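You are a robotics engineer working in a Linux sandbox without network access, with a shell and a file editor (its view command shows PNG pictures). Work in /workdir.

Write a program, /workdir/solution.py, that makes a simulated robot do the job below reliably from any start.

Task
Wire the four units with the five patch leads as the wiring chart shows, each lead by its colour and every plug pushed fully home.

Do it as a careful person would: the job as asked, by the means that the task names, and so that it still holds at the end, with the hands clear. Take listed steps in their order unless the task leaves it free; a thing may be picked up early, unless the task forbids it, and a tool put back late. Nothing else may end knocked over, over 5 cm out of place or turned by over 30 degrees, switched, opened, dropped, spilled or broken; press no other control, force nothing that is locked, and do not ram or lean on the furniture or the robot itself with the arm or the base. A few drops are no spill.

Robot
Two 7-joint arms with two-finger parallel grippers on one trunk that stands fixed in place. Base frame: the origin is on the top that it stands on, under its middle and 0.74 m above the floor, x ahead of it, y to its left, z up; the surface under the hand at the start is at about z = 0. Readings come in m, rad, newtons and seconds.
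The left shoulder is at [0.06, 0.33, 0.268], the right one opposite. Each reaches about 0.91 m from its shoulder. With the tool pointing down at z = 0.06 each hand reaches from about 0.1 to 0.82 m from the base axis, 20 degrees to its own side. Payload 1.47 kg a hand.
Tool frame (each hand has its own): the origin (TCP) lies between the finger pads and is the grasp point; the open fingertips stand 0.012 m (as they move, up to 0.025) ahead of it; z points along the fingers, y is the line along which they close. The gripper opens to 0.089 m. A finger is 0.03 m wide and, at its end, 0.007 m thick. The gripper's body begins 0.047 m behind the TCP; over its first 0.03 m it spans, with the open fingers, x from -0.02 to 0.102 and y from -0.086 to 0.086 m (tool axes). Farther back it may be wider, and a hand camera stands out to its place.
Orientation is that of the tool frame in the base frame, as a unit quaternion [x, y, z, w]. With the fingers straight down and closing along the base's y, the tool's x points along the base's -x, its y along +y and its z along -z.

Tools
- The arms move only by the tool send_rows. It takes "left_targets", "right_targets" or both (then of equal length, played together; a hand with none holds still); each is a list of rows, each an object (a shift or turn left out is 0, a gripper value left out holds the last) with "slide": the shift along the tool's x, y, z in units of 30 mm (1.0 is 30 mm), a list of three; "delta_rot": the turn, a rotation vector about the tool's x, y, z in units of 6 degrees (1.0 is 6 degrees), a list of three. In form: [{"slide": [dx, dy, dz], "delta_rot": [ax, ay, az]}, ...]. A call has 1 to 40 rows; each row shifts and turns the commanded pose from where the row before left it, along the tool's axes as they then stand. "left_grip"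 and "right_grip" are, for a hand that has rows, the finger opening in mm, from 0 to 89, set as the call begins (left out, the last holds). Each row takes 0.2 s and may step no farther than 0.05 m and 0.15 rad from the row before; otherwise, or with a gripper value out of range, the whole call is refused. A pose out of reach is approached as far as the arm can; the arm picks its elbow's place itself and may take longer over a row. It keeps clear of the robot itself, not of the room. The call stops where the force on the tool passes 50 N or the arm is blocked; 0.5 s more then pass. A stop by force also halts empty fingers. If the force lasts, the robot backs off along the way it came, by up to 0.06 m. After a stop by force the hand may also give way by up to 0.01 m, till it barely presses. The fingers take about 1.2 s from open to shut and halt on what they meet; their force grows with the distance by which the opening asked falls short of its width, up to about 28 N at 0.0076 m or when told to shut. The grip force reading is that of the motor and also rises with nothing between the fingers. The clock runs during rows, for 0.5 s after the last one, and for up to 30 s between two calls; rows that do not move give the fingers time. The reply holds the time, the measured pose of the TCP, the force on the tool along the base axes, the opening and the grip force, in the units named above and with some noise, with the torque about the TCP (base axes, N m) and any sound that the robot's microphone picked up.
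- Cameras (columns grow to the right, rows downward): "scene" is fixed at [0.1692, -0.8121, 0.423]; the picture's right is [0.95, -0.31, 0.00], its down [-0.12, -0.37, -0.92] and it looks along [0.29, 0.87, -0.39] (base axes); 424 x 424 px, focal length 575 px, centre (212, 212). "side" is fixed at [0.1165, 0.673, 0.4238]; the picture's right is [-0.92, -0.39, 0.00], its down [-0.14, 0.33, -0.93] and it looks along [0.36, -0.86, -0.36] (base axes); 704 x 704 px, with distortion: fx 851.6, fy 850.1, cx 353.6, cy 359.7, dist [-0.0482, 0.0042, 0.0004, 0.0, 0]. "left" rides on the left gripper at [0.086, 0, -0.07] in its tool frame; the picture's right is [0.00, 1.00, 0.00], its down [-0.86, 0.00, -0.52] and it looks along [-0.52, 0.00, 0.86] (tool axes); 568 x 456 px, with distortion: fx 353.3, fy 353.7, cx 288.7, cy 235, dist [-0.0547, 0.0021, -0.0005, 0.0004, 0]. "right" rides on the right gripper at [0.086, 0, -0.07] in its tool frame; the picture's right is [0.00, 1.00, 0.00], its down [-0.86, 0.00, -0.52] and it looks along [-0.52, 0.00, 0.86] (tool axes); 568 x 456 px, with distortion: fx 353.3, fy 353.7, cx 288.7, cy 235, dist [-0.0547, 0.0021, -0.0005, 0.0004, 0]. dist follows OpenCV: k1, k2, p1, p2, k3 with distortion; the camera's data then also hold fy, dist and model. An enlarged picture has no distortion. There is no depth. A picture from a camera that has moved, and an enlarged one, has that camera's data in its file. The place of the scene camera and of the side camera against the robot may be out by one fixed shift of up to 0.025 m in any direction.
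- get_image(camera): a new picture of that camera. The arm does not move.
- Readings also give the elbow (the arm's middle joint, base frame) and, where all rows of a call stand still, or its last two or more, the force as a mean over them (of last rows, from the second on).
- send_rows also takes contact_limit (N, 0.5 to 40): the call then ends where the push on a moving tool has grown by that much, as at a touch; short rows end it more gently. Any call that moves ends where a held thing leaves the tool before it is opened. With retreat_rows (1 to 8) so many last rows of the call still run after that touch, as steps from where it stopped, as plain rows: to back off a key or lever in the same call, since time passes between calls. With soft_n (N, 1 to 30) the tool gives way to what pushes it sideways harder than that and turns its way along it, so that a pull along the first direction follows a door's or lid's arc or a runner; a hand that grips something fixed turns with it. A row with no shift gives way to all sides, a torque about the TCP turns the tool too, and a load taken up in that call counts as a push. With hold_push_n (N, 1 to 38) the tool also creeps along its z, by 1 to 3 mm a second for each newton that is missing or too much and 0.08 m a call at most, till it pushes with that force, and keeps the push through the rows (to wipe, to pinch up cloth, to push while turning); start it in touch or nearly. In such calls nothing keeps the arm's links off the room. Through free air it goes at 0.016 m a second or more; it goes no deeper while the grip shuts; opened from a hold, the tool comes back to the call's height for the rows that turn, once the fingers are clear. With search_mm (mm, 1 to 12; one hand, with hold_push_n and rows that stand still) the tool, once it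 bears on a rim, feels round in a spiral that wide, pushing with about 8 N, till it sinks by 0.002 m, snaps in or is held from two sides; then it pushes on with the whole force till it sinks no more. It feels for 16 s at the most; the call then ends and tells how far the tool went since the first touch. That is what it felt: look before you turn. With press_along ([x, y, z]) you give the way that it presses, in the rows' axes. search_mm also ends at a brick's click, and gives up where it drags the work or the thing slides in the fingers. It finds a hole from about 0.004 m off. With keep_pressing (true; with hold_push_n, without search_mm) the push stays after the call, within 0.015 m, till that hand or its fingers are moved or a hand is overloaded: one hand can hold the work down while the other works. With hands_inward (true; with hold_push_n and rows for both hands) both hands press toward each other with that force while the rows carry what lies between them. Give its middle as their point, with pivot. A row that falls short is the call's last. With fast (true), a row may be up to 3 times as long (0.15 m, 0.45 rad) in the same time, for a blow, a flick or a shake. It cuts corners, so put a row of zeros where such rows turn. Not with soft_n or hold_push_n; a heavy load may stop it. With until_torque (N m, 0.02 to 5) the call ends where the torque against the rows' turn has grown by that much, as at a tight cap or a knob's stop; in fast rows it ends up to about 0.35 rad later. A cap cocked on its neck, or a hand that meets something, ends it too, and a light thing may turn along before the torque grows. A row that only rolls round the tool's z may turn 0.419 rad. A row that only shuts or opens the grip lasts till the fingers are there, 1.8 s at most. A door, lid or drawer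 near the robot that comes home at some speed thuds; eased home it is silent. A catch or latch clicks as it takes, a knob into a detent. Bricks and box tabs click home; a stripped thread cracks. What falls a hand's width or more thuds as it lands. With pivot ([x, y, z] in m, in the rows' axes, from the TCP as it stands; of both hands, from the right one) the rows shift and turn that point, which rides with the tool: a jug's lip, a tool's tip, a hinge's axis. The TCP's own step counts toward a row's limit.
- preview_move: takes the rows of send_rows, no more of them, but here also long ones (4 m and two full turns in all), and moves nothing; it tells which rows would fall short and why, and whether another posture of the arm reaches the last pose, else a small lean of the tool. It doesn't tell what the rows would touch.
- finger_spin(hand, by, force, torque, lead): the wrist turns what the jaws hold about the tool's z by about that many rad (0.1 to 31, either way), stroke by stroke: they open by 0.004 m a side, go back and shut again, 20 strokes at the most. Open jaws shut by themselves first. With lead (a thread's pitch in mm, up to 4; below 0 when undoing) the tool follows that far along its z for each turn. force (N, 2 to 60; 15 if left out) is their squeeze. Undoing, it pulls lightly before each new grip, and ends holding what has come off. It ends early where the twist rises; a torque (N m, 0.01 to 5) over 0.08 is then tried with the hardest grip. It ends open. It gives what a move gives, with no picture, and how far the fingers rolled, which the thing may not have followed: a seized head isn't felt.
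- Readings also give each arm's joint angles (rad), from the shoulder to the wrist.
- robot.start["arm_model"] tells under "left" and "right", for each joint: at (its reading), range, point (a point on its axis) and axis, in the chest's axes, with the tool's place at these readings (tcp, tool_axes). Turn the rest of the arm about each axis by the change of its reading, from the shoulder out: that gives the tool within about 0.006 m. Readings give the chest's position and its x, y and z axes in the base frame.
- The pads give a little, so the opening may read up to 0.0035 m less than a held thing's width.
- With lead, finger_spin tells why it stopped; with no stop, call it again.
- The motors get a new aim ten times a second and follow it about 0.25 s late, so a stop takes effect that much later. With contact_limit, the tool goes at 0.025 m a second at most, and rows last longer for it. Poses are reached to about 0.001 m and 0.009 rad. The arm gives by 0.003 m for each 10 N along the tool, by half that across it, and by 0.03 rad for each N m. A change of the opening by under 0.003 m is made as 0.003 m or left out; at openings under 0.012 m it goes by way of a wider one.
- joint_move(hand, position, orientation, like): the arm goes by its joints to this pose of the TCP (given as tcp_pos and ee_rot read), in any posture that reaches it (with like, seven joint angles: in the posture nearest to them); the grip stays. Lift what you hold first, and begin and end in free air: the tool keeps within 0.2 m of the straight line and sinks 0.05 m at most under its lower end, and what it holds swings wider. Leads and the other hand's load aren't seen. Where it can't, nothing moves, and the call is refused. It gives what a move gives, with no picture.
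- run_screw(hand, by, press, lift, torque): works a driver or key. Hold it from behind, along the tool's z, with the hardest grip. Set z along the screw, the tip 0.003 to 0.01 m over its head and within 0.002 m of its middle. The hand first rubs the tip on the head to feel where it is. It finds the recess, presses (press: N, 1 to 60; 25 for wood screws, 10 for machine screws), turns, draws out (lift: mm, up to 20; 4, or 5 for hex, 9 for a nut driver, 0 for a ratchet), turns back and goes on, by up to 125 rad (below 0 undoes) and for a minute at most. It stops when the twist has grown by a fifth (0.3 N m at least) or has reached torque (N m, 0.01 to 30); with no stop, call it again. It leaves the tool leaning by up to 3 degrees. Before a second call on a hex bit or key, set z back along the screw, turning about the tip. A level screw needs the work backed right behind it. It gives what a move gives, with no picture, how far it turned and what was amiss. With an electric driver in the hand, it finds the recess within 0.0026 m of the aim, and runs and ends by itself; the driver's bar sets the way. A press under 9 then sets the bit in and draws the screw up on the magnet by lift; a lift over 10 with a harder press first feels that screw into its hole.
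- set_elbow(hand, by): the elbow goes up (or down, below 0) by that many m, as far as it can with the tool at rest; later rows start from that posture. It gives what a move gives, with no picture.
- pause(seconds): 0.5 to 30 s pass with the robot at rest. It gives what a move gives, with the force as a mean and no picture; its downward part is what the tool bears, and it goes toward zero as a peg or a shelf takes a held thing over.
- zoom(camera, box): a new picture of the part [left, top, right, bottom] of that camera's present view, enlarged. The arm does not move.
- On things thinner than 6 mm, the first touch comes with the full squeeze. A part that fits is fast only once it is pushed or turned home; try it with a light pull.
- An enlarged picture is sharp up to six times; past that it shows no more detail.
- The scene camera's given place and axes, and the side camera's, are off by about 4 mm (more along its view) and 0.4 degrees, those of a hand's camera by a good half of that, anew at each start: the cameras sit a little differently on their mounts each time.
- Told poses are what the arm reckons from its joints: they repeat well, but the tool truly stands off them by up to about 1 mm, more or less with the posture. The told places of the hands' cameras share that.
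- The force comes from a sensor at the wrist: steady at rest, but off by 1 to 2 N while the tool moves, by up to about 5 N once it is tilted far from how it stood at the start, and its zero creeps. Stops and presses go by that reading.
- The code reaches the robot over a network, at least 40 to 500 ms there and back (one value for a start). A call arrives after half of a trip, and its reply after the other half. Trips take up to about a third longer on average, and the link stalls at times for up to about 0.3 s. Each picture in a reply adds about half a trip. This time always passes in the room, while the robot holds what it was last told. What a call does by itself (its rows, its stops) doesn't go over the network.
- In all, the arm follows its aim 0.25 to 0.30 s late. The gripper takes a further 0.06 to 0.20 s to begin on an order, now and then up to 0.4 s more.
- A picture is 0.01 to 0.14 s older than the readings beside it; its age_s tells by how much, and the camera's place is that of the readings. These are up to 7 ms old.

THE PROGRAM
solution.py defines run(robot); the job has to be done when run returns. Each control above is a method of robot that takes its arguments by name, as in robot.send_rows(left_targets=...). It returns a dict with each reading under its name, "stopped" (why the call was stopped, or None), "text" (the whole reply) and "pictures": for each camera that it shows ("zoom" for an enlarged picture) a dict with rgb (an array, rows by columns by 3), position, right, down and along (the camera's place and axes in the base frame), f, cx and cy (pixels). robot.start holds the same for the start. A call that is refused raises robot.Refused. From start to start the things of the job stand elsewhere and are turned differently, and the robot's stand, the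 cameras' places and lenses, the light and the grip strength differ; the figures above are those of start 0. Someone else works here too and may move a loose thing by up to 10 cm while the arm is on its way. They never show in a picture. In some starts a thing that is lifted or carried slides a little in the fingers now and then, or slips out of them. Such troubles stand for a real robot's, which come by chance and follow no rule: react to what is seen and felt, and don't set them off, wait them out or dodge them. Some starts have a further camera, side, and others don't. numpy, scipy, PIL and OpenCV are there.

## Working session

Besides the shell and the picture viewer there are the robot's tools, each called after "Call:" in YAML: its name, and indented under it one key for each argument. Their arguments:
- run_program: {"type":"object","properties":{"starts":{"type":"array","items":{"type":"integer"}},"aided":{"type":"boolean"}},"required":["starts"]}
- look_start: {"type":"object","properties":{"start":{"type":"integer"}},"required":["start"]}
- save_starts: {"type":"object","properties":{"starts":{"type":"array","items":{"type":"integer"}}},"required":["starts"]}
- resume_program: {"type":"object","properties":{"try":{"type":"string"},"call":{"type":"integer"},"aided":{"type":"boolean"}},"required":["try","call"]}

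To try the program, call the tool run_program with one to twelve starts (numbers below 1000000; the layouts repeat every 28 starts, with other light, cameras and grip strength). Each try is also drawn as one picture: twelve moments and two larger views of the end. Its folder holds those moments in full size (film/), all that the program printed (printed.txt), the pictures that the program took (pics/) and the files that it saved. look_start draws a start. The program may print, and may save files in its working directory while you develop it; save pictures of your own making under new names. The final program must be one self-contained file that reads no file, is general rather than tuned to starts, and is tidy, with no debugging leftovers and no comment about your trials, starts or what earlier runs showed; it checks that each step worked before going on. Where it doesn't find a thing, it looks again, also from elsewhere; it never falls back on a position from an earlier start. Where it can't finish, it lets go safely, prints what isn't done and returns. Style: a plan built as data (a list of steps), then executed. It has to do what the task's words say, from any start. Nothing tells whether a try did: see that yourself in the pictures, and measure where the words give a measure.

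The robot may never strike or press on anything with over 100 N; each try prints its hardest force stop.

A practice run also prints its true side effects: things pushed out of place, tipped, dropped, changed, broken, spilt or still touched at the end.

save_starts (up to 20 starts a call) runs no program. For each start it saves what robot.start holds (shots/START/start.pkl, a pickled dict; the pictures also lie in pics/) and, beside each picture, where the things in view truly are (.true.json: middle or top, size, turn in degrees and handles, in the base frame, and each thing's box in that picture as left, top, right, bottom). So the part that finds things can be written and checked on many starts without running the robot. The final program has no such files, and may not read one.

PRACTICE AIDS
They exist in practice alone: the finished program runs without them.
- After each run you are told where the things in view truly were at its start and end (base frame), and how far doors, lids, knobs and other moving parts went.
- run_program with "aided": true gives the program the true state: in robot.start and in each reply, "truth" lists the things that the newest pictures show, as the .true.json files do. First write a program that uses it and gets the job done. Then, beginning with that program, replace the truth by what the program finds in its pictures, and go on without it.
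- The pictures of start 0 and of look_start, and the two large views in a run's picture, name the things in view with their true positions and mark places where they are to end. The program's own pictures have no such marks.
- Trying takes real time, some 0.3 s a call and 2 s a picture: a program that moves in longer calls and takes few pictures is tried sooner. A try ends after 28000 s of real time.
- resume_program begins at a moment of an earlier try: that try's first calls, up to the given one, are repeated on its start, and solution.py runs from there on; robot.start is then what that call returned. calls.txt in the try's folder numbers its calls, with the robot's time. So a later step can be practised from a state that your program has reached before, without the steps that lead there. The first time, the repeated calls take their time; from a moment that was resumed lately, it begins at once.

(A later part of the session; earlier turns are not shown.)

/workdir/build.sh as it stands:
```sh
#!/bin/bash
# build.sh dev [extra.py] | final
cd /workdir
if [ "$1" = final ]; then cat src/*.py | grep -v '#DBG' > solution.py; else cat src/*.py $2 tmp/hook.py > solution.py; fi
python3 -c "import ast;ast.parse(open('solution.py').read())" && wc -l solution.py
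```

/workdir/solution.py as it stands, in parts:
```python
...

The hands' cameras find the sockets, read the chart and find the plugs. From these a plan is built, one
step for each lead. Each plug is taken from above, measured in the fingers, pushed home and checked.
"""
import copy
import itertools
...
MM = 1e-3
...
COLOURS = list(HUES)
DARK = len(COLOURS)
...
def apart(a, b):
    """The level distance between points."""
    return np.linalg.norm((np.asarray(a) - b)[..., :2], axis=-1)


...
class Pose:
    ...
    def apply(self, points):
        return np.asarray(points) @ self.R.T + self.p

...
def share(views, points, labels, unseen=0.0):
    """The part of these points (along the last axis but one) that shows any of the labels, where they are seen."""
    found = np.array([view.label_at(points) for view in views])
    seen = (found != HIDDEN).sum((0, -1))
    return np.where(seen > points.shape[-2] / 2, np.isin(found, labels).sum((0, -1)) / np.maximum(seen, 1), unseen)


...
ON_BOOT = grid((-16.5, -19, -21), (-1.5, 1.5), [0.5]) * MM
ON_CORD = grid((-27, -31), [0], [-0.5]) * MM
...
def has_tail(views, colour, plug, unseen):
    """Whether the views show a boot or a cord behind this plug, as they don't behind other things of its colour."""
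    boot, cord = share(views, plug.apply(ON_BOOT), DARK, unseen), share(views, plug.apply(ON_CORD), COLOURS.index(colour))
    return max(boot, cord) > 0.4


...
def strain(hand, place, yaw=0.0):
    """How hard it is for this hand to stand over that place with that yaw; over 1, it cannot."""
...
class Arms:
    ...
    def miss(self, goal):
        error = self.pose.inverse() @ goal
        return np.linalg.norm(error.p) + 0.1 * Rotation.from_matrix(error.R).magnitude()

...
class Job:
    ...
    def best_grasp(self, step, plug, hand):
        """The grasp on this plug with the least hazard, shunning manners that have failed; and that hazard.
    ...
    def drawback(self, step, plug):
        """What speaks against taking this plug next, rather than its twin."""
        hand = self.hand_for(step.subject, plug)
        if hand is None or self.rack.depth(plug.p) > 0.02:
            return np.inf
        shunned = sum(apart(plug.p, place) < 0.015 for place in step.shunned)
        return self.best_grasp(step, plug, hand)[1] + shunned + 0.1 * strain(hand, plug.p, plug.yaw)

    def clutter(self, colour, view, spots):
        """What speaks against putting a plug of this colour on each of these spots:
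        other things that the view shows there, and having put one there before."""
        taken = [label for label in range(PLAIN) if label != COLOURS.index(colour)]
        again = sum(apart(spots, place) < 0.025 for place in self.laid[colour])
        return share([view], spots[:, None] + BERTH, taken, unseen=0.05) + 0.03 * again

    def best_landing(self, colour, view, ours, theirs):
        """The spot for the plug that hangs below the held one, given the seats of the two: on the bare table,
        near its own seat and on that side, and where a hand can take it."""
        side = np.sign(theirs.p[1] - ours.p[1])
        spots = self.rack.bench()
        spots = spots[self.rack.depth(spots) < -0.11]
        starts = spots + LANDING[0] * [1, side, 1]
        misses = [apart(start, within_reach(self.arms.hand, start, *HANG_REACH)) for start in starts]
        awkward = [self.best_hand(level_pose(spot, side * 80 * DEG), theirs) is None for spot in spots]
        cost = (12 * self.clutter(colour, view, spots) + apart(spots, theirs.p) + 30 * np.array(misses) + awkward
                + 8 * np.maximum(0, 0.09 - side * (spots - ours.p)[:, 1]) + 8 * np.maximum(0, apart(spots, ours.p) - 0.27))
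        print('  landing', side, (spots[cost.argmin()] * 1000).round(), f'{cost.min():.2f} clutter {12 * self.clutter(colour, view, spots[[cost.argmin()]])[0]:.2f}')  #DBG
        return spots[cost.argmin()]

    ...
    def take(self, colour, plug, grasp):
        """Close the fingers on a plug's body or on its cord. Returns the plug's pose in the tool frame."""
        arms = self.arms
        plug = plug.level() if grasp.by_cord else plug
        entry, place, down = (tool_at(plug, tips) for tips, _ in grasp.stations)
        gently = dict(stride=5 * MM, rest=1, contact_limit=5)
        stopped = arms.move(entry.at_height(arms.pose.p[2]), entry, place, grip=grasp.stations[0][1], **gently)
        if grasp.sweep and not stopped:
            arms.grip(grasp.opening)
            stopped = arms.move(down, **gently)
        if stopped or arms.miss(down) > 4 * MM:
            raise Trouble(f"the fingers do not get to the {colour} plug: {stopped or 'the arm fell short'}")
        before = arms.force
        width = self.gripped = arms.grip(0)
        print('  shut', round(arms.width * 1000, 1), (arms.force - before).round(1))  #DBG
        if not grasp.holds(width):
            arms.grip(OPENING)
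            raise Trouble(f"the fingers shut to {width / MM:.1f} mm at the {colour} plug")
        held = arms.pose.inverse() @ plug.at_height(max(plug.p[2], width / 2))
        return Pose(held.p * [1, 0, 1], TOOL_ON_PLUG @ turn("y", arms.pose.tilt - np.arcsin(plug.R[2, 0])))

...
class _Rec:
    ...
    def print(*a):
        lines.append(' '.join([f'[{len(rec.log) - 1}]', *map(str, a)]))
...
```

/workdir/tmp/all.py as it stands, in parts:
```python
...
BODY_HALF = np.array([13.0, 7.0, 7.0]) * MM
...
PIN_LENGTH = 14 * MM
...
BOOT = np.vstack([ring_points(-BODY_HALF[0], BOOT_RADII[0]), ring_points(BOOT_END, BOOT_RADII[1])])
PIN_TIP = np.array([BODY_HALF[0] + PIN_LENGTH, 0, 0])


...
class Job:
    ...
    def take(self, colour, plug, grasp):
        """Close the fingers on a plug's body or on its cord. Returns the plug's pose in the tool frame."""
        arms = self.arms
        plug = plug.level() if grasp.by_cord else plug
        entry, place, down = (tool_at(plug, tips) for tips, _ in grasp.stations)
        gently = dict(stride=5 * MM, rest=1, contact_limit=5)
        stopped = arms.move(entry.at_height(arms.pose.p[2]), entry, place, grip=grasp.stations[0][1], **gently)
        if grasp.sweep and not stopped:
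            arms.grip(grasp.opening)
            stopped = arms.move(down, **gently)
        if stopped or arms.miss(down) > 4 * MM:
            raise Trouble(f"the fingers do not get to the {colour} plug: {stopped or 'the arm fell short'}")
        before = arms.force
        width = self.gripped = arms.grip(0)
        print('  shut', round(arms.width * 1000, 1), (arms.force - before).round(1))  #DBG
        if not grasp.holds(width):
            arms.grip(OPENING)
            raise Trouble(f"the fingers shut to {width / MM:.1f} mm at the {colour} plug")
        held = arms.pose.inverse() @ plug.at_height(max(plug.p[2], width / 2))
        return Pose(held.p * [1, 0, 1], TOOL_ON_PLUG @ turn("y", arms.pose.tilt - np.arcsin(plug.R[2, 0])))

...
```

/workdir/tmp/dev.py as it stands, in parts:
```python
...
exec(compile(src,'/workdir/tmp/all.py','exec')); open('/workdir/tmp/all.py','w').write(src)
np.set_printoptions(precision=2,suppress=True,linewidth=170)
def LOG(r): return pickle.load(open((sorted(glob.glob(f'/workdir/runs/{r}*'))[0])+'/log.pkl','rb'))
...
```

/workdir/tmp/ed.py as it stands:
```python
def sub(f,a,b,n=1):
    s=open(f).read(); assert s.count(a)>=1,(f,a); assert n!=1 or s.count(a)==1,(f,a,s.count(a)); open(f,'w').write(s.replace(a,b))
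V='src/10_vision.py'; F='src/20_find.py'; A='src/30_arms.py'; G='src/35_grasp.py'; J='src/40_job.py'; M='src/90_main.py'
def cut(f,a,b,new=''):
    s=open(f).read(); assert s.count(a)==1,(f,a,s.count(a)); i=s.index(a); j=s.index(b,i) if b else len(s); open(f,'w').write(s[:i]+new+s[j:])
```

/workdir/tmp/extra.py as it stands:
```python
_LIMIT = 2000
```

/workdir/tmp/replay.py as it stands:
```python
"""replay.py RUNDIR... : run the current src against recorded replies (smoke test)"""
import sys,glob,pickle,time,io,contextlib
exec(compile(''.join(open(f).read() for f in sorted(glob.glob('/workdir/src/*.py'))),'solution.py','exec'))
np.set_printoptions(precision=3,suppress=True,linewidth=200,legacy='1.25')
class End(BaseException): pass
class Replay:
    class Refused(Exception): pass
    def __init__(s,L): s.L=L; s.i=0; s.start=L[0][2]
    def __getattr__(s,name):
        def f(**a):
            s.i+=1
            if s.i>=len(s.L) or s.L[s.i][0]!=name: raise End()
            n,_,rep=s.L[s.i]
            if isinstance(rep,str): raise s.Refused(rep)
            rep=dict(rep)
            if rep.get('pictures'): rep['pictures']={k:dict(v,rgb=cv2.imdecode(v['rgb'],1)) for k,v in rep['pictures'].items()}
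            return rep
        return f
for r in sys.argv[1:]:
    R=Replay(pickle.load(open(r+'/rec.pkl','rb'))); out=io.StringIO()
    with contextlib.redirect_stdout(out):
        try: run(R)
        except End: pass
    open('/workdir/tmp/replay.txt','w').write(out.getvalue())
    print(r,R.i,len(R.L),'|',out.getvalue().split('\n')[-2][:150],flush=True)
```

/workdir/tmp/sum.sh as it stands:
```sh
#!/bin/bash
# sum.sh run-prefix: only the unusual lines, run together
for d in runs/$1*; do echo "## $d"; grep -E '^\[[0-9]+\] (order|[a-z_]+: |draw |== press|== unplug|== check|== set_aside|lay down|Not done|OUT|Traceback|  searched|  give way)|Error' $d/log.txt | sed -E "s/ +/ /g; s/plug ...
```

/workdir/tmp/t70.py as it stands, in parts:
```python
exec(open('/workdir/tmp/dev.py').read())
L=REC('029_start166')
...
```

```bash
cd /workdir && cat > tmp/e71.py <<'E'
exec(open('/workdir/tmp/ed.py').read())
sub(V,'''The hands' cameras find the sockets, read the chart and find the plugs. From these a plan is built, one
step for each lead. Each plug is taken from above, measured in the fingers, pushed home and checked.
''','''The hands' cameras find the sockets, read the chart and find the plugs. From these a plan is built, one
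step for each lead. A lead is lifted by one plug till it hangs free of the others, and its second plug is
let down on a bare spot. Each plug is taken from above, measured in the fingers, pushed home and checked.
''')
sub(F,'''    boot, cord = share(views, plug.apply(ON_BOOT), DARK, unseen), share(views, plug.apply(ON_CORD), COLOURS.index(colour))
    return max(boot, cord) > 0.4
''','''    boot = share(views, plug.apply(ON_BOOT), DARK, unseen)
    cord = share(views, plug.apply(ON_CORD), COLOURS.index(colour))
    return max(boot, cord) > 0.4
''')
sub(J,'''        cost = (12 * self.clutter(colour, view, spots) + apart(spots, theirs.p) + 30 * np.array(misses) + awkward
                + 8 * np.maximum(0, 0.09 - side * (spots - ours.p)[:, 1]) + 8 * np.maximum(0, apart(spots, ours.p) - 0.27))
''','''        crowding = np.maximum(0, 0.09 - side * (spots - ours.p)[:, 1])
        stretch = np.maximum(0, apart(spots, ours.p) - 0.27)
        cost = (12 * self.clutter(colour, view, spots) + apart(spots, theirs.p) + 30 * np.array(misses) + awkward
                + 8 * (crowding + stretch))
''')
sub(J,'''        if stopped or arms.miss(down) > 4 * MM:
''','''        if arms.miss(down) > (2.5 if stopped else 4) * MM:
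''')
sub(J,'''        return self.best_grasp(step, plug, hand)[1] + shunned + 0.1 * strain(hand, plug.p, plug.yaw)
''','''        return self.best_grasp(step, plug, hand)[1] + 0.5 * shunned + 0.1 * strain(hand, plug.p, plug.yaw)
''')
E
python3 tmp/e71.py && ./build.sh final && awk 'length>120{print FILENAME": "FNR": "length}' solution.py
cat > tmp/unused.py <<'E'
import ast,re,collections
s=open('/workdir/solution.py').read(); t=ast.parse(s)
words=collections.Counter(re.findall(r'[A-Za-z_]\w*',s))
names=set()
for n in ast.walk(t):
    if isinstance(n,(ast.FunctionDef,ast.ClassDef)): names.add(n.name)
    if isinstance(n,ast.Name) and isinstance(n.ctx,ast.Store): names.add(n.id)
    if isinstance(n,ast.alias): names.add(n.asname or n.name)
    if isinstance(n,ast.Attribute) and isinstance(n.ctx,ast.Store): names.add(n.attr)
print('once:',[n for n in names if words[n]<2])
for f in ast.walk(t):
    if isinstance(f,ast.FunctionDef):
        st={n.id for n in ast.walk(f) if isinstance(n,ast.Name) and isinstance(n.ctx,ast.Store)}|{a.arg for a in f.args.args}
        ld={n.id for n in ast.walk(f) if isinstance(n,ast.Name) and isinstance(n.ctx,ast.Load)}
        u=st-ld-{'_','self'}
        if u: print(f.name,u)
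loads=collections.Counter(n.id for n in ast.walk(t) if isinstance(n,ast.Name) and isinstance(n.ctx,ast.Load))+collections.Counter(n.attr for n in ast.walk(t) if isinstance(n,ast.Attribute) and isinstance(n.ctx,ast.Load))
print('never loaded:',[n for n in names if not loads[n] and n!='_'])
E
python3 tmp/unused.py; grep -n 'print(' solution.py
```

```text
1567 solution.py
once: ['PIN_TIP', '__matmul__']
take {'before'}
find_units {'step'}
read_chart {'step'}
find_leads {'step'}
retire {'step'}
never loaded: ['__init__', 'find_units', 'retire', 'press_home', 'unplug', 'PIN_TIP', 'find_leads', 'plug_in', '__matmul__', 'read_chart', 'check']
1552:            print(f"{step.action}: {trouble}")
1564:        print("Not done: no lead is plugged in.")
1567:            print(f"Not done: the {colour} plug in socket {socket + 1} from the left.")
```

```bash
cd /workdir && cat > tmp/e72.py <<'E'
exec(open('/workdir/tmp/ed.py').read())
sub(V,'''PIN_TIP = np.array([BODY_HALF[0] + PIN_LENGTH, 0, 0])
''','')
sub(J,'''        before = arms.force
        width = self.gripped''','''        before = arms.force  #DBG
        width = self.gripped''')
sub('tmp/dev.py','np.set_printoptions(precision=2','PIN_TIP = np.array([BODY_HALF[0] + PIN_LENGTH, 0, 0])\nnp.set_printoptions(precision=2')
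E
python3 tmp/e72.py && ./build.sh final && python3 tmp/unused.py && ./build.sh dev tmp/extra.py && python3 tmp/replay.py runs/029_start141 2>&1 | tail -5; cp -r src tmp/src_v9; df -h /workdir | tail -1
```

```text
1565 solution.py
once: ['__matmul__']
find_units {'step'}
read_chart {'step'}
find_leads {'step'}
retire {'step'}
never loaded: ['__matmul__', 'check', 'retire', 'unplug', 'read_chart', 'find_units', 'press_home', 'find_leads', '__init__', 'plug_in']
1624 solution.py
runs/029_start141 324 325 | == retire  1 770.4
/dev/vda        252G   11G   72G  13% /
```

Call:
run_program:
  starts: [173,174,175,176,180,181,182,183,191,192,193,195]

```text
start 173: the program ran to its end; ended at 764 s after 314 calls; force stops 0; side effects: none; picture: runs/030_start173/film.png
truly, at the start (base frame, m): orange patch lead middle [0.278, 0.092, 0.003]; orange patch plug middle [0.396, 0.106, 0.007], turned -99.0 degrees; orange patch plug middle [0.385, 0.041, 0.007], turned -99.0 degrees; green patch lead middle [0.175, -0.089, 0.003]; green patch plug middle [0.291, -0.059, 0.007], turned -92.0 degrees; green patch plug middle [0.289, -0.125, 0.007], turned -92.0 degrees; yellow patch lead middle [0.264, 0.219, 0.003]; yellow patch plug middle [0.383, 0.21, 0.007], turned -110.0 degrees; yellow patch plug middle [0.36, 0.148, 0.007], turned -110.0 degrees; blue patch lead middle [0.305, -0.288, 0.003]; blue patch plug middle [0.423, -0.306, 0.007], turned -115.0 degrees; blue patch plug middle [0.395, -0.366, 0.007], turned -115.0 degrees; red patch lead middle [0.298, -0.142, 0.003]; red patch plug middle [0.395, -0.074, 0.007], turned -71.0 degrees; red patch plug middle [0.416, -0.136, 0.007], turned -71.0 degrees; small parts carton middle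 [0.575, 0.258, 0.045], turned -88.0 degrees
truly, at the end (base frame, m): orange patch lead middle [0.34, 0.149, 0.016]; orange patch plug middle [0.45, 0.178, 0.036], turned -90.0 degrees; orange patch plug middle [0.45, 0.108, 0.036], turned -90.0 degrees; green patch lead middle [0.34, 0.01, 0.016]; green patch plug middle [0.45, 0.064, 0.036], turned -90.0 degrees; green patch plug middle [0.45, -0.044, 0.036], turned -90.0 degrees; yellow patch lead middle [0.35, -0.088, 0.02]; yellow patch plug middle [0.45, 0.02, 0.036], turned -90.0 degrees; yellow patch plug middle [0.451, -0.196, 0.036], turned -90.0 degrees; blue patch lead middle [0.343, -0.166, 0.018]; blue patch plug middle [0.451, -0.088, 0.036], turned -90.0 degrees; blue patch plug middle [0.451, -0.24, 0.036], turned -90.0 degrees; red patch lead middle [0.343, -0.207, 0.014]; red patch plug middle [0.451, -0.132, 0.036], turned -90.0 degrees; red patch plug middle [0.451, -0.284, 0.036], turned -90.0 degrees; white bleeder resistor middle [0.402, 0.368, 0.02], turned -90.0 degrees
[312] == retire  1 757.2
[314] real 944 cpu 29 pictures 86

start 174: the program ran to its end; ended at 804 s after 330 calls; force stops 0; side effects: none; picture: runs/030_start174/film.png
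truly, at the start (base frame, m): orange patch lead middle [0.262, 0.104, 0.003]; orange patch plug middle [0.38, 0.116, 0.007], turned -100.0 degrees; orange patch plug middle [0.368, 0.051, 0.007], turned -100.0 degrees; green patch lead middle [0.152, -0.107, 0.004]; green patch plug middle [0.263, -0.06, 0.007], turned -84.0 degrees; green patch plug middle [0.27, -0.141, 0.007], turned -90.0 degrees; yellow patch lead middle [0.268, 0.262, 0.003]; yellow patch plug middle [0.383, 0.292, 0.007], turned -92.0 degrees; yellow patch plug middle [0.382, 0.226, 0.007], turned -92.0 degrees; blue patch lead middle [0.267, -0.333, 0.003]; blue patch plug middle [0.36, -0.26, 0.007], turned -68.0 degrees; blue patch plug middle [0.385, -0.321, 0.007], turned -68.0 degrees; red patch lead middle [0.254, -0.144, 0.003]; red patch plug middle [0.339, -0.062, 0.007], turned -64.0 degrees; red patch plug middle [0.37, -0.12, 0.007], turned -62.0 degrees; small parts carton middle [0.525, 0.258, 0.045], turned -88.0 degrees
truly, at the end (base frame, m): orange patch lead middle [0.289, 0.148, 0.016]; orange patch plug middle [0.4, 0.178, 0.036], turned -90.0 degrees; orange patch plug middle [0.4, 0.108, 0.036], turned -91.0 degrees; green patch lead middle [0.29, 0.008, 0.016]; green patch plug middle [0.4, 0.064, 0.036], turned -90.0 degrees; green patch plug middle [0.4, -0.044, 0.036], turned -90.0 degrees; yellow patch lead middle [0.301, -0.088, 0.018]; yellow patch plug middle [0.4, 0.02, 0.036], turned -90.0 degrees; yellow patch plug middle [0.4, -0.196, 0.036], turned -91.0 degrees; blue patch lead middle [0.293, -0.166, 0.017]; blue patch plug middle [0.4, -0.088, 0.036], turned -90.0 degrees; blue patch plug middle [0.4, -0.24, 0.036], turned -90.0 degrees; red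 patch lead middle [0.293, -0.207, 0.016]; red patch plug middle [0.4, -0.132, 0.036], turned -90.0 degrees; red patch plug middle [0.4, -0.284, 0.036], turned -90.0 degrees; brass thumb nut middle [0.247, 0.379, 0.009], turned -90.0 degrees
[328] == retire  1 796.5
[330] real 1002 cpu 30 pictures 88

start 175: the program ran to its end; ended at 933 s after 346 calls; force stops 0; side effects: none; picture: runs/030_start175/film.png
truly, at the start (base frame, m): orange patch lead middle [0.3, 0.092, 0.004]; orange patch plug middle [0.417, 0.115, 0.007], turned -100.0 degrees; orange patch plug middle [0.405, 0.05, 0.007], turned -100.0 degrees; green patch lead middle [0.22, -0.155, 0.003]; green patch plug middle [0.337, -0.136, 0.007], turned -97.0 degrees; green patch plug middle [0.329, -0.202, 0.007], turned -97.0 degrees; yellow patch lead middle [0.295, 0.229, 0.003]; yellow patch plug middle [0.414, 0.233, 0.007], turned -104.0 degrees; yellow patch plug middle [0.398, 0.169, 0.007], turned -104.0 degrees; blue patch lead middle [0.251, -0.285, 0.003]; blue patch plug middle [0.369, -0.272, 0.007], turned -100.0 degrees; blue patch plug middle [0.358, -0.337, 0.007], turned -100.0 degrees; red patch lead middle [0.225, 0.092, 0.003]; red patch plug middle [0.34, 0.063, 0.007], turned -120.0 degrees; red patch plug middle [0.307, 0.006, 0.007], turned -120.0 degrees; wiring chart middle [0.647, -0.05, 0.148], turned -90.0 degrees
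truly, at the end (base frame, m): orange patch lead middle [0.342, 0.133, 0.017]; orange patch plug middle [0.45, 0.178, 0.036], turned -90.0 degrees; orange patch plug middle [0.45, 0.108, 0.036], turned -90.0 degrees; green patch lead middle [0.341, 0.009, 0.013]; green patch plug middle [0.45, 0.064, 0.036], turned -90.0 degrees; green patch plug middle [0.45, -0.044, 0.036], turned -90.0 degrees; yellow patch lead middle [0.351, -0.088, 0.018]; yellow patch plug middle [0.45, 0.02, 0.036], turned -90.0 degrees; yellow patch plug middle [0.451, -0.196, 0.036], turned -90.0 degrees; blue patch lead middle [0.343, -0.166, 0.018]; blue patch plug middle [0.451, -0.088, 0.036], turned -90.0 degrees; blue patch plug middle [0.451, -0.24, 0.036], turned -90.0 degrees; red patch lead middle [0.343, -0.207, 0.015]; red patch plug middle [0.45, -0.132, 0.036], turned -90.0 degrees; red patch plug middle [0.451, -0.284, 0.036], turned -90.0 degrees; brass thumb nut middle [0.297, 0.379, 0.009], turned -90.0 degrees
[344] == retire  1 925.6
[346] real 1181 cpu 35 pictures 97

start 176: the program ran to its end; ended at 871 s after 318 calls; force stops 0; side effects: none; picture: runs/030_start176/film.png
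truly, at the start (base frame, m): orange patch lead middle [0.299, 0.07, 0.003]; orange patch plug middle [0.417, 0.088, 0.007], turned -97.0 degrees; orange patch plug middle [0.408, 0.022, 0.007], turned -97.0 degrees; green patch lead middle [0.235, -0.222, 0.003]; green patch plug middle [0.325, -0.144, 0.007], turned -66.0 degrees; green patch plug middle [0.352, -0.204, 0.007], turned -66.0 degrees; yellow patch lead middle [0.267, 0.272, 0.003]; yellow patch plug middle [0.386, 0.27, 0.007], turned -107.0 degrees; yellow patch plug middle [0.366, 0.207, 0.007], turned -107.0 degrees; blue patch lead middle [0.222, -0.355, 0.003]; blue patch plug middle [0.314, -0.279, 0.007], turned -67.0 degrees; blue patch plug middle [0.34, -0.34, 0.007], turned -67.0 degrees; red patch lead middle [0.221, -0.023, 0.003]; red patch plug middle [0.339, -0.004, 0.007], turned -97.0 degrees; red patch plug middle [0.331, -0.069, 0.007], turned -97.0 degrees; small parts carton middle [0.575, 0.258, 0.045], turned -88.0 degrees
truly, at the end (base frame, m): orange patch lead middle [0.339, 0.148, 0.016]; orange patch plug middle [0.45, 0.178, 0.036], turned -90.0 degrees; orange patch plug middle [0.45, 0.108, 0.036], turned -90.0 degrees; green patch lead middle [0.341, 0.005, 0.015]; green patch plug middle [0.45, 0.064, 0.036], turned -90.0 degrees; green patch plug middle [0.45, -0.044, 0.036], turned -90.0 degrees; yellow patch lead middle [0.351, -0.087, 0.017]; yellow patch plug middle [0.45, 0.02, 0.036], turned -90.0 degrees; yellow patch plug middle [0.451, -0.196, 0.036], turned -90.0 degrees; blue patch lead middle [0.342, -0.161, 0.018]; blue patch plug middle [0.45, -0.088, 0.036], turned -90.0 degrees; blue patch plug middle [0.451, -0.24, 0.036], turned -90.0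 degrees; red patch lead middle [0.343, -0.207, 0.015]; red patch plug middle [0.451, -0.132, 0.036], turned -90.0 degrees; red patch plug middle [0.451, -0.284, 0.036], turned -90.0 degrees; brass thumb nut middle [0.297, 0.379, 0.009], turned -90.0 degrees
[316] == retire  1 860.8
[318] real 1102 cpu 29 pictures 88

start 180: the program ran to its end; ended at 912 s after 335 calls; force stops 0; side effects: none; picture: runs/030_start180/film.png
truly, at the start (base frame, m): orange patch lead middle [0.3, 0.114, 0.004]; orange patch plug middle [0.433, 0.106, 0.007], turned -105.0 degrees; orange patch plug middle [0.373, 0.029, 0.007], turned -113.0 degrees; green patch lead middle [0.29, -0.162, 0.004]; green patch plug middle [0.402, -0.12, 0.007], turned -82.0 degrees; green patch plug middle [0.406, -0.176, 0.007], turned -82.0 degrees; yellow patch lead middle [0.322, 0.246, 0.003]; yellow patch plug middle [0.439, 0.227, 0.007], turned -116.0 degrees; yellow patch plug middle [0.411, 0.167, 0.007], turned -116.0 degrees; blue patch lead middle [0.32, -0.242, 0.003]; blue patch plug middle [0.438, -0.262, 0.007], turned -115.0 degrees; blue patch plug middle [0.408, -0.322, 0.007], turned -117.0 degrees; red patch lead middle [0.233, 0.051, 0.003]; red patch plug middle [0.35, 0.069, 0.007], turned -102.0 degrees; red patch plug middle [0.342, 0.0, 0.007], turned -98.0 degrees; small parts carton middle [0.575, 0.258, 0.045], turned -88.0 degrees
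truly, at the end (base frame, m): orange patch lead middle [0.339, 0.146, 0.017]; orange patch plug middle [0.45, 0.178, 0.036], turned -90.0 degrees; orange patch plug middle [0.45, 0.108, 0.036], turned -90.0 degrees; green patch lead middle [0.34, 0.012, 0.016]; green patch plug middle [0.45, 0.064, 0.036], turned -90.0 degrees; green patch plug middle [0.451, -0.044, 0.036], turned -90.0 degrees; yellow patch lead middle [0.35, -0.088, 0.019]; yellow patch plug middle [0.45, 0.02, 0.036], turned -90.0 degrees; yellow patch plug middle [0.45, -0.196, 0.036], turned -90.0 degrees; blue patch lead middle [0.343, -0.165, 0.016]; blue patch plug middle [0.45, -0.088, 0.036], turned -90.0 degrees; blue patch plug middle [0.451, -0.24, 0.036], turned -90.0 degrees; red patch lead middle [0.343, -0.211, 0.016]; red patch plug middle [0.45, -0.132, 0.036], turned -90.0 degrees; red patch plug middle [0.451, -0.284, 0.036], turned -90.0 degrees; brass thumb nut middle [0.297, 0.379, 0.009], turned -90.0 degrees
[333] == retire  1 901.5
[335] real 1071 cpu 29 pictures 88

start 181: the program ran to its end; ended at 755 s after 312 calls; force stops 0; side effects: none; picture: runs/030_start181/film.png
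truly, at the start (base frame, m): orange patch lead middle [0.317, 0.021, 0.003]; orange patch plug middle [0.402, 0.104, 0.007], turned -61.0 degrees; orange patch plug middle [0.433, 0.046, 0.007], turned -61.0 degrees; green patch lead middle [0.155, -0.125, 0.003]; green patch plug middle [0.25, -0.054, 0.007], turned -69.0 degrees; green patch plug middle [0.273, -0.116, 0.007], turned -69.0 degrees; yellow patch lead middle [0.212, 0.192, 0.003]; yellow patch plug middle [0.329, 0.214, 0.007], turned -96.0 degrees; yellow patch plug middle [0.322, 0.148, 0.007], turned -96.0 degrees; blue patch lead middle [0.314, -0.348, 0.003]; blue patch plug middle [0.404, -0.272, 0.007], turned -66.0 degrees; blue patch plug middle [0.431, -0.332, 0.007], turned -66.0 degrees; red patch lead middle [0.273, -0.03, 0.007]; red patch plug middle [0.391, -0.025, 0.007], turned -105.0 degrees; red patch plug middle [0.374, -0.089, 0.007], turned -105.0 degrees; wiring chart middle [0.642, -0.046, 0.148], turned -91.0 degrees
truly, at the end (base frame, m): orange patch lead middle [0.339, 0.147, 0.016]; orange patch plug middle [0.45, 0.178, 0.036], turned -90.0 degrees; orange patch plug middle [0.45, 0.108, 0.036], turned -90.0 degrees; green patch lead middle [0.346, 0.009, 0.028]; green patch plug middle [0.451, -0.044, 0.036], turned -90.0 degrees; green patch plug middle [0.45, 0.064, 0.036], turned 178.0 degrees; yellow patch lead middle [0.351, -0.087, 0.018]; yellow patch plug middle [0.45, 0.02, 0.036], turned -90.0 degrees; yellow patch plug middle [0.45, -0.196, 0.036], turned -90.0 degrees; blue patch lead middle [0.343, -0.165, 0.015]; blue patch plug middle [0.451, -0.088, 0.036], turned -90.0 degrees; blue patch plug middle [0.451, -0.24, 0.036], turned -90.0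 degrees; red patch lead middle [0.343, -0.207, 0.02]; red patch plug middle [0.451, -0.132, 0.036], turned -90.0 degrees; red patch plug middle [0.451, -0.284, 0.036], turned -90.0 degrees; brass thumb nut middle [0.297, 0.379, 0.009], turned -90.0 degrees
[310] == retire  1 748.0
[312] real 1018 cpu 32 pictures 90

start 182: the program ran to its end; ended at 1332 s after 900 calls; force stops 0; side effects: none; picture: runs/030_start182/film.png
truly, at the start (base frame, m): orange patch lead middle [0.239, 0.088, 0.003]; orange patch plug middle [0.358, 0.091, 0.007], turned -105.0 degrees; orange patch plug middle [0.341, 0.027, 0.007], turned -105.0 degrees; green patch lead middle [0.308, -0.15, 0.003]; green patch plug middle [0.427, -0.148, 0.007], turned -105.0 degrees; green patch plug middle [0.409, -0.212, 0.007], turned -105.0 degrees; yellow patch lead middle [0.38, 0.273, 0.003]; yellow patch plug middle [0.498, 0.293, 0.007], turned -97.0 degrees; yellow patch plug middle [0.49, 0.227, 0.007], turned -97.0 degrees; blue patch lead middle [0.242, -0.344, 0.003]; blue patch plug middle [0.335, -0.27, 0.007], turned -68.0 degrees; blue patch plug middle [0.36, -0.331, 0.007], turned -68.0 degrees; red patch lead middle [0.305, -0.022, 0.003]; red patch plug middle [0.418, 0.019, 0.007], turned -88.0 degrees; red patch plug middle [0.42, -0.047, 0.007], turned -88.0 degrees; small parts carton middle [0.575, 0.258, 0.045], turned -88.0 degrees
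truly, at the end (base frame, m): orange patch lead middle [0.339, 0.147, 0.017]; orange patch plug middle [0.45, 0.178, 0.036], turned -90.0 degrees; orange patch plug middle [0.45, 0.108, 0.036], turned -90.0 degrees; green patch lead middle [0.34, 0.012, 0.016]; green patch plug middle [0.45, 0.064, 0.036], turned -90.0 degrees; green patch plug middle [0.45, -0.044, 0.036], turned -90.0 degrees; yellow patch lead middle [0.38, 0.273, 0.003]; yellow patch plug middle [0.498, 0.293, 0.007], turned -97.0 degrees; yellow patch plug middle [0.49, 0.227, 0.007], turned -97.0 degrees; blue patch lead middle [0.343, -0.165, 0.016]; blue patch plug middle [0.45, -0.088, 0.036], turned -90.0 degrees; blue patch plug middle [0.451, -0.24, 0.036], turned -90.0 degrees; red patch lead middle [0.343, -0.208, 0.017]; red patch plug middle [0.451, -0.132, 0.036], turned -90.0 degrees; red patch plug middle [0.451, -0.284, 0.036], turned -90.0 degrees; small parts carton middle [0.575, 0.258, 0.045], turned -88.0 degrees
[900] OUT OF TIME
[900] real 1515 cpu 117 pictures 388

start 183: the program ran to its end; ended at 782 s after 319 calls; force stops 0; side effects: none; picture: runs/030_start183/film.png
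truly, at the start (base frame, m): orange patch lead middle [0.321, -0.02, 0.004]; orange patch plug middle [0.423, 0.014, 0.007], turned -89.0 degrees; orange patch plug middle [0.424, -0.052, 0.007], turned -89.0 degrees; green patch lead middle [0.156, -0.082, 0.003]; green patch plug middle [0.272, -0.055, 0.007], turned -93.0 degrees; green patch plug middle [0.269, -0.121, 0.007], turned -93.0 degrees; yellow patch lead middle [0.306, 0.259, 0.003]; yellow patch plug middle [0.425, 0.26, 0.007], turned -105.0 degrees; yellow patch plug middle [0.407, 0.197, 0.007], turned -105.0 degrees; blue patch lead middle [0.224, -0.265, 0.003]; blue patch plug middle [0.343, -0.273, 0.007], turned -110.0 degrees; blue patch plug middle [0.32, -0.335, 0.007], turned -110.0 degrees; red patch lead middle [0.221, 0.029, 0.003]; red patch plug middle [0.334, 0.067, 0.007], turned -88.0 degrees; red patch plug middle [0.337, 0.001, 0.007], turned -88.0 degrees; small parts carton middle [0.575, 0.258, 0.045], turned -88.0 degrees
truly, at the end (base frame, m): orange patch lead middle [0.35, 0.145, 0.016]; orange patch plug middle [0.45, 0.178, 0.036], turned -90.0 degrees; orange patch plug middle [0.45, 0.108, 0.036], turned -90.0 degrees; green patch lead middle [0.34, 0.008, 0.016]; green patch plug middle [0.45, 0.064, 0.036], turned -90.0 degrees; green patch plug middle [0.451, -0.044, 0.036], turned -90.0 degrees; yellow patch lead middle [0.35, -0.087, 0.019]; yellow patch plug middle [0.45, 0.02, 0.036], turned -90.0 degrees; yellow patch plug middle [0.451, -0.196, 0.036], turned -90.0 degrees; blue patch lead middle [0.343, -0.165, 0.016]; blue patch plug middle [0.451, -0.088, 0.036], turned -90.0 degrees; blue patch plug middle [0.451, -0.24, 0.036], turned -90.0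 degrees; red patch lead middle [0.343, -0.209, 0.016]; red patch plug middle [0.451, -0.132, 0.036], turned -90.0 degrees; red patch plug middle [0.451, -0.284, 0.036], turned -90.0 degrees; brass thumb nut middle [0.297, 0.379, 0.009], turned -90.0 degrees
[316] == retire  1 768.1
[319] real 1019 cpu 31 pictures 88

start 191: the program ran to its end; ended at 1478 s after 900 calls; force stops 0; side effects: none; picture: runs/030_start191/film.png
truly, at the start (base frame, m): orange patch lead middle [0.288, 0.002, 0.004]; orange patch plug middle [0.391, 0.059, 0.007], turned -73.0 degrees; orange patch plug middle [0.404, 0.014, 0.007], turned -71.0 degrees; green patch lead middle [0.215, -0.155, 0.003]; green patch plug middle [0.329, -0.122, 0.007], turned -90.0 degrees; green patch plug middle [0.329, -0.188, 0.007], turned -90.0 degrees; yellow patch lead middle [0.379, 0.236, 0.003]; yellow patch plug middle [0.496, 0.256, 0.007], turned -96.0 degrees; yellow patch plug middle [0.489, 0.191, 0.007], turned -96.0 degrees; blue patch lead middle [0.257, -0.418, 0.003]; blue patch plug middle [0.349, -0.343, 0.007], turned -67.0 degrees; blue patch plug middle [0.375, -0.403, 0.007], turned -67.0 degrees; red patch lead middle [0.318, -0.063, 0.003]; red patch plug middle [0.433, -0.09, 0.007], turned -119.0 degrees; red patch plug middle [0.401, -0.149, 0.007], turned -120.0 degrees; small parts carton middle [0.575, 0.208, 0.045], turned -88.0 degrees
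truly, at the end (base frame, m): orange patch lead middle [0.339, 0.097, 0.016]; orange patch plug middle [0.45, 0.128, 0.036], turned -90.0 degrees; orange patch plug middle [0.45, 0.058, 0.036], turned -90.0 degrees; green patch lead middle [0.34, -0.039, 0.017]; green patch plug middle [0.45, 0.014, 0.036], turned -90.0 degrees; green patch plug middle [0.45, -0.094, 0.036], turned -90.0 degrees; yellow patch lead middle [0.379, 0.236, 0.003]; yellow patch plug middle [0.496, 0.256, 0.007], turned -96.0 degrees; yellow patch plug middle [0.489, 0.191, 0.007], turned -96.0 degrees; blue patch lead middle [0.343, -0.212, 0.017]; blue patch plug middle [0.451, -0.138, 0.036], turned -90.0 degrees; blue patch plug middle [0.451, -0.29, 0.036], turned -90.0 degrees; red patch lead middle [0.343, -0.258, 0.016]; red patch plug middle [0.451, -0.182, 0.036], turned -90.0 degrees; red patch plug middle [0.451, -0.334, 0.036], turned -90.0 degrees; small parts carton middle [0.575, 0.208, 0.045], turned -88.0 degrees
[900] OUT OF TIME
[900] real 1535 cpu 90 pictures 386

start 192: the program ran to its end; ended at 762 s after 320 calls; force stops 0; side effects: none; picture: runs/030_start192/film.png
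truly, at the start (base frame, m): orange patch lead middle [0.3, 0.073, 0.003]; orange patch plug middle [0.418, 0.091, 0.007], turned -97.0 degrees; orange patch plug middle [0.409, 0.026, 0.007], turned -97.0 degrees; green patch lead middle [0.222, -0.236, 0.003]; green patch plug middle [0.308, -0.155, 0.007], turned -61.0 degrees; green patch plug middle [0.34, -0.213, 0.007], turned -63.0 degrees; yellow patch lead middle [0.281, 0.166, 0.003]; yellow patch plug middle [0.374, 0.24, 0.007], turned -68.0 degrees; yellow patch plug middle [0.399, 0.179, 0.007], turned -68.0 degrees; blue patch lead middle [0.27, -0.319, 0.003]; blue patch plug middle [0.385, -0.283, 0.007], turned -89.0 degrees; blue patch plug middle [0.384, -0.349, 0.007], turned -90.0 degrees; red patch lead middle [0.213, -0.032, 0.003]; red patch plug middle [0.324, 0.012, 0.007], turned -84.0 degrees; red patch plug middle [0.33, -0.054, 0.007], turned -84.0 degrees; small parts carton middle [0.575, 0.258, 0.045], turned -88.0 degrees
truly, at the end (base frame, m): orange patch lead middle [0.339, 0.145, 0.016]; orange patch plug middle [0.45, 0.178, 0.036], turned -90.0 degrees; orange patch plug middle [0.45, 0.108, 0.036], turned -90.0 degrees; green patch lead middle [0.34, 0.01, 0.015]; green patch plug middle [0.45, 0.064, 0.036], turned -90.0 degrees; green patch plug middle [0.45, -0.044, 0.036], turned -90.0 degrees; yellow patch lead middle [0.35, -0.087, 0.02]; yellow patch plug middle [0.45, 0.02, 0.036], turned -90.0 degrees; yellow patch plug middle [0.451, -0.196, 0.036], turned -90.0 degrees; blue patch lead middle [0.343, -0.165, 0.016]; blue patch plug middle [0.45, -0.088, 0.036], turned -90.0 degrees; blue patch plug middle [0.451, -0.24, 0.036], turned -90.0 degrees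; red patch lead middle [0.344, -0.212, 0.016]; red patch plug middle [0.451, -0.132, 0.036], turned -90.0 degrees; red patch plug middle [0.451, -0.284, 0.036], turned -90.0 degrees; brass thumb nut middle [0.297, 0.379, 0.009], turned -90.0 degrees
[318] == retire  1 753.6
[320] real 1027 cpu 30 pictures 90

start 193: the program ran to its end; ended at 924 s after 347 calls; force stops 0; side effects: none; picture: runs/030_start193/film.png
truly, at the start (base frame, m): orange patch lead middle [0.31, 0.014, 0.003]; orange patch plug middle [0.427, 0.032, 0.007], turned -97.0 degrees; orange patch plug middle [0.419, -0.033, 0.007], turned -97.0 degrees; green patch lead middle [0.26, -0.232, 0.003]; green patch plug middle [0.356, -0.172, 0.007], turned -76.0 degrees; green patch plug middle [0.385, -0.236, 0.007], turned -81.0 degrees; yellow patch lead middle [0.388, 0.25, 0.003]; yellow patch plug middle [0.51, 0.237, 0.007], turned -119.0 degrees; yellow patch plug middle [0.478, 0.179, 0.007], turned -119.0 degrees; blue patch lead middle [0.294, -0.367, 0.003]; blue patch plug middle [0.385, -0.29, 0.007], turned -66.0 degrees; blue patch plug middle [0.412, -0.35, 0.007], turned -66.0 degrees; red patch lead middle [0.265, -0.138, 0.003]; red patch plug middle [0.35, -0.051, 0.007], turned -59.0 degrees; red patch plug middle [0.377, -0.11, 0.007], turned -63.0 degrees; wiring chart middle [0.647, -0.1, 0.148], turned -90.0 degrees
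truly, at the end (base frame, m): orange patch lead middle [0.339, 0.097, 0.016]; orange patch plug middle [0.45, 0.128, 0.036], turned -90.0 degrees; orange patch plug middle [0.45, 0.058, 0.036], turned -90.0 degrees; green patch lead middle [0.341, -0.043, 0.015]; green patch plug middle [0.45, 0.014, 0.036], turned -90.0 degrees; green patch plug middle [0.45, -0.094, 0.036], turned -90.0 degrees; yellow patch lead middle [0.352, -0.142, 0.017]; yellow patch plug middle [0.45, -0.03, 0.036], turned -90.0 degrees; yellow patch plug middle [0.45, -0.246, 0.036], turned -90.0 degrees; blue patch lead middle [0.343, -0.216, 0.015]; blue patch plug middle [0.45, -0.138, 0.036], turned -90.0 degrees; blue patch plug middle [0.451, -0.29, 0.036], turned -90.0 degrees; red patch lead middle [0.342, -0.258, 0.018]; red patch plug middle [0.451, -0.182, 0.036], turned -89.0 degrees; red patch plug middle [0.451, -0.334, 0.036], turned -90.0 degrees; brass thumb nut middle [0.305, 0.395, 0.009], turned -90.0 degrees
[345] == retire  1 915.4
[347] real 1172 cpu 35 pictures 100

start 195: the program ran to its end; ended at 810 s after 326 calls; force stops 0; side effects: none; picture: runs/030_start195/film.png
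truly, at the start (base frame, m): orange patch lead middle [0.287, 0.076, 0.003]; orange patch plug middle [0.404, 0.098, 0.007], turned -96.0 degrees; orange patch plug middle [0.397, 0.032, 0.007], turned -96.0 degrees; green patch lead middle [0.305, -0.235, 0.003]; green patch plug middle [0.386, -0.149, 0.007], turned -59.0 degrees; green patch plug middle [0.42, -0.206, 0.007], turned -59.0 degrees; yellow patch lead middle [0.379, 0.314, 0.003]; yellow patch plug middle [0.503, 0.302, 0.007], turned -128.0 degrees; yellow patch plug middle [0.463, 0.25, 0.007], turned -128.0 degrees; blue patch lead middle [0.263, -0.357, 0.003]; blue patch plug middle [0.362, -0.291, 0.007], turned -73.0 degrees; blue patch plug middle [0.382, -0.354, 0.007], turned -73.0 degrees; red patch lead middle [0.264, -0.029, 0.003]; red patch plug middle [0.38, -0.002, 0.007], turned -93.0 degrees; red patch plug middle [0.377, -0.068, 0.007], turned -93.0 degrees; wiring chart middle [0.643, -0.037, 0.148], turned -91.0 degrees
truly, at the end (base frame, m): orange patch lead middle [0.339, 0.148, 0.016]; orange patch plug middle [0.45, 0.178, 0.036], turned -90.0 degrees; orange patch plug middle [0.45, 0.108, 0.036], turned -90.0 degrees; green patch lead middle [0.34, 0.007, 0.016]; green patch plug middle [0.45, 0.064, 0.036], turned -90.0 degrees; green patch plug middle [0.45, -0.044, 0.036], turned -90.0 degrees; yellow patch lead middle [0.354, -0.1, 0.019]; yellow patch plug middle [0.45, 0.02, 0.036], turned -90.0 degrees; yellow patch plug middle [0.451, -0.196, 0.036], turned -90.0 degrees; blue patch lead middle [0.343, -0.166, 0.018]; blue patch plug middle [0.451, -0.088, 0.036], turned -90.0 degrees; blue patch plug middle [0.451, -0.24, 0.036], turned -90.0 degrees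; red patch lead middle [0.343, -0.206, 0.015]; red patch plug middle [0.45, -0.132, 0.036], turned -90.0 degrees; red patch plug middle [0.451, -0.284, 0.036], turned -90.0 degrees; brass thumb nut middle [0.297, 0.379, 0.009], turned -90.0 degrees
[324] == retire  1 803.1
[326] real 1014 cpu 29 pictures 90
```

```bash
cd /workdir && for s in 182 191; do echo "#### $s"; grep -nE 'order|rack' runs/030_start$s/log.txt | cut -c1-200; awk '/== plug_in yellow 1 /{f=1} f' runs/030_start$s/log.txt | cut -c1-200 | head -24; done; echo '#### 193'; awk '/== plug_in yellow 1 /{f=1} f' runs/030_start193/log.txt | cut -c1-200 | head -14; echo '#### 195'; awk '/== plug_in yellow 1 /{f=1} f' runs/030_start195/log.txt | cut -c1-200 | head -10; tmp/sum.sh 030 110 | cut -c1-700
```

```text
#### 182
5:[24] rack [460.1 459.6] [ 177.6  107.5   63.6   19.7  -44.3  -88.3 -132.2 -196.  -240.  -284. ]
9:[39] order orange green blue red yellow 0.4 over ['or'] crossed ['rg']
[250] == plug_in yellow 1 617.1
[255] loose y(486 228 8 -6)(494 293 7 -7)
[259] loose y(495 293 7 -7)(487 228 7 -6)
[259] == plug_in yellow 2 629.4
[263] loose y(487 228 7 -6)(495 293 6 -7)
[267] loose y(487 228 7 -6)(495 293 6 -7)
[267] == plug_in yellow 3 638.6
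[271] loose y(495 293 6 -7)(487 228 7 -6)
[275] loose y(495 293 6 -7)(487 228 7 -6)
[275] == plug_in yellow 4 646.8
[279] loose y(487 228 7 -6)(495 293 6 -7)
[283] loose y(487 227 7 -6)(495 293 6 -7)
[283] == plug_in yellow 5 655.6
[287] loose y(494 293 7 -7)(487 227 7 -6)
[291] loose y(487 228 7 -6)(495 293 7 -7)
[291] == plug_in yellow 6 663.9
[295] loose y(495 293 6 -7)(487 228 7 -6)
[299] loose y(495 293 6 -7)(487 228 6 -6)
[299] == plug_in yellow 7 672.6
[303] loose y(487 228 7 -5)(495 293 6 -6)
[307] loose y(495 293 6 -7)(487 228 7 -6)
[307] == plug_in yellow 8 681.3
[311] loose y(487 228 7 -6)(495 293 6 -7)
[315] loose y(487 228 7 -6)(495 293 6 -7)
#### 191
5:[24] rack [460.  459.5] [ 128.    57.8   13.7  -30.2  -94.2 -138.3 -182.3 -246.4 -290.3 -334.4]
9:[39] order orange green red yellow blue 0.3 over ['or', 'gr'] crossed ['rg']
[194] == plug_in yellow 1 505.2
[199] loose y(485 190 6 -7)(493 256 5 -6) b(345 -344 7 21)(371 -405 6 21)
[203] loose y(492 256 6 -6)(485 191 7 -6) b(345 -344 7 21)(371 -405 6 21)
[203] == plug_in yellow 2 519.5
[207] loose y(485 191 7 -7)(492 256 6 -6) b(345 -344 7 21)(371 -405 6 21)
[211] loose y(492 256 6 -6)(485 191 7 -5) b(345 -344 7 21)(371 -405 6 21)
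[211] == plug_in yellow 3 529.3
[215] loose y(485 191 6 -6)(492 257 6 -6) b(345 -344 7 21)(371 -405 6 21)
[219] loose y(492 257 6 -6)(485 191 6 -6) b(345 -344 7 21)(371 -405 6 21)
[219] == plug_in yellow 4 538.9
[223] loose y(492 256 6 -6)(485 191 7 -7) b(345 -344 7 21)(371 -405 6 21)
[223] == plug_in yellow 5 543.9
[227] loose y(485 191 7 -6)(492 257 7 -6) b(345 -344 7 21)(371 -405 6 21)
[231] loose y(492 256 6 -6)(485 191 7 -5) b(345 -344 7 21)(371 -405 6 21)
[231] == plug_in yellow 6 553.4
[235] loose y(485 191 6 -7)(492 257 6 -6) b(345 -344 7 21)(371 -405 6 21)
[239] loose y(492 256 6 -6)(485 191 7 -6) b(345 -344 7 21)(371 -405 6 21)
[239] == plug_in yellow 7 563.3
[243] loose y(485 191 6 -6)(492 257 6 -6) b(345 -344 7 21)(371 -405 6 21)
[247] loose y(492 257 6 -6)(485 191 6 -5) b(345 -344 7 21)(371 -405 6 21)
[247] == plug_in yellow 8 573.2
[251] loose y(485 191 7 -7)(492 257 6 -6) b(345 -344 7 21)(371 -405 6 21)
[255] loose y(492 257 6 -6)(485 191 7 -6) b(345 -344 7 21)(371 -405 6 21)
[255] == plug_in yellow 9 582.9
#### 193
[253] == plug_in yellow 1 658.7
[259] loose y(505 238 7 -31)(474 181 7 -28)
[261] take yellow [474.3 180.8   6.7] -28 pitch 2 again [ 0.5 -0.   0. ] 1.00
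[261]   grasp [22.0, 22.0, 1.5] entry [0, 0]  0.83
[263]   shut 14.0 [0.  0.1 0.2]
[266]   bulge 134 [-66.3  -1.2 -50. ]
[266]   landing 1.0 [ 261. -134.    7.] 0.21 clutter 0.00
[273] == plug_in yellow 2 748.1
[277] loose y(283 -139 6 13)(305 -237 9 4)
[281] loose y(283 -139 6 13)(305 -237 10 3)
[283] take yellow [ 283.1 -138.6    6. ] 13 pitch 1 again [ 0.3 -0.   0. ] 1.00
[283]   grasp [6.0, 22.0, 1.5] entry [0, 0]  0.00
[285]   shut 14.0 [-0.1  0.1 -0.1]
[288]   bulge 167 [-81.1   6.5 -50. ]
#### 195
[191] == plug_in yellow 1 464.0
[195] loose y(459 252 6 -38)(500 304 6 -39) b(379 -355 7 19)(359 -292 7 18)
[197] take yellow [459.3 252.    6.3] -38 pitch 1 again [-0.1  0.1  0. ] 1.00
[197]   grasp [6.0, 22.0, 1.5] entry [0, 0]  0.00
[199]   shut 13.9 [ 0.2  0.  -0.1]
[202]   bulge 169 [-69.3  -2.1 -50. ]
[202]   landing 1.0 [241. -76.   7.] 0.24 clutter 0.01
[206] aim [-5.5  0.  20.8] pitch -2.1 ring [-2.9  1.5  0. ] 0.3
[208]   entered 4.1 [-9.9 -0.2 -0.2] [-2.7  1.4  1. ] 
[209]   pushed 21 left -1.2 [-1.4  0.6 -0.1] snap stopped in row 15 
## runs/030_start173
[39] order green red yellow orange blue 0.8 over ['gr'] crossed ['og', 'br']; [290] == check 1 726.4; 
## runs/030_start174
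[39] order orange green red yellow blue 0.6 over ['gr'] crossed ['br']; [110] searched 10.4; [306] == check 1 764.6; 
## runs/030_start175
[39] order orange red green yellow blue 1.0 over ['or'] crossed ['yo', 'gr', 'br']; [167] green plug lies oddly in fingers; [319] == check 1 879.6; 
## runs/030_start176
[39] order red orange green yellow blue 0.3 over [] crossed ['gr']; [295] == check 1 831.1; 
## runs/030_start180
[39] order orange green blue red yellow 1.0 over ['or', 'gb'] crossed ['yo', 'rg']; [84] searched 10.3; [309] == check 1 860.4; 
## runs/030_start181
[40] order blue red yellow orange green 1.0 over ['ro', 'rg', 'gr'] crossed ['rb', 'oy']; [161] searched 10.4; [289] == check 1 723.3; 
## runs/030_start182
[39] order orange green blue red yellow 0.4 over ['or'] crossed ['rg']; [78] searched 10.5; [411] == check 1 793.4; [761] == check 2 1172.7; [900] OUT OF TIME; 
## runs/030_start183
[39] order orange blue red green yellow 0.4 over ['or', 'go'] crossed []; [295] == check 1 745.5; 
## runs/030_start191
[39] order orange green red yellow blue 0.3 over ['or', 'gr'] crossed ['rg']; [388] == check 1 834.2; [711] == check 2 1235.2; [900] OUT OF TIME; 
## runs/030_start192
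[39] order orange green blue red yellow 0.9 over [] crossed ['yo', 'rg']; [297] == check 1 731.4; 
## runs/030_start193
[39] order orange blue red green yellow 0.6 over [] crossed ['gb', 'gr']; [112] searched 10.7; [324] == check 1 888.4; 
## runs/030_start195
[39] order red orange green yellow blue 0.3 over [] crossed ['gr']; [298] == check 1 759.6; 
```

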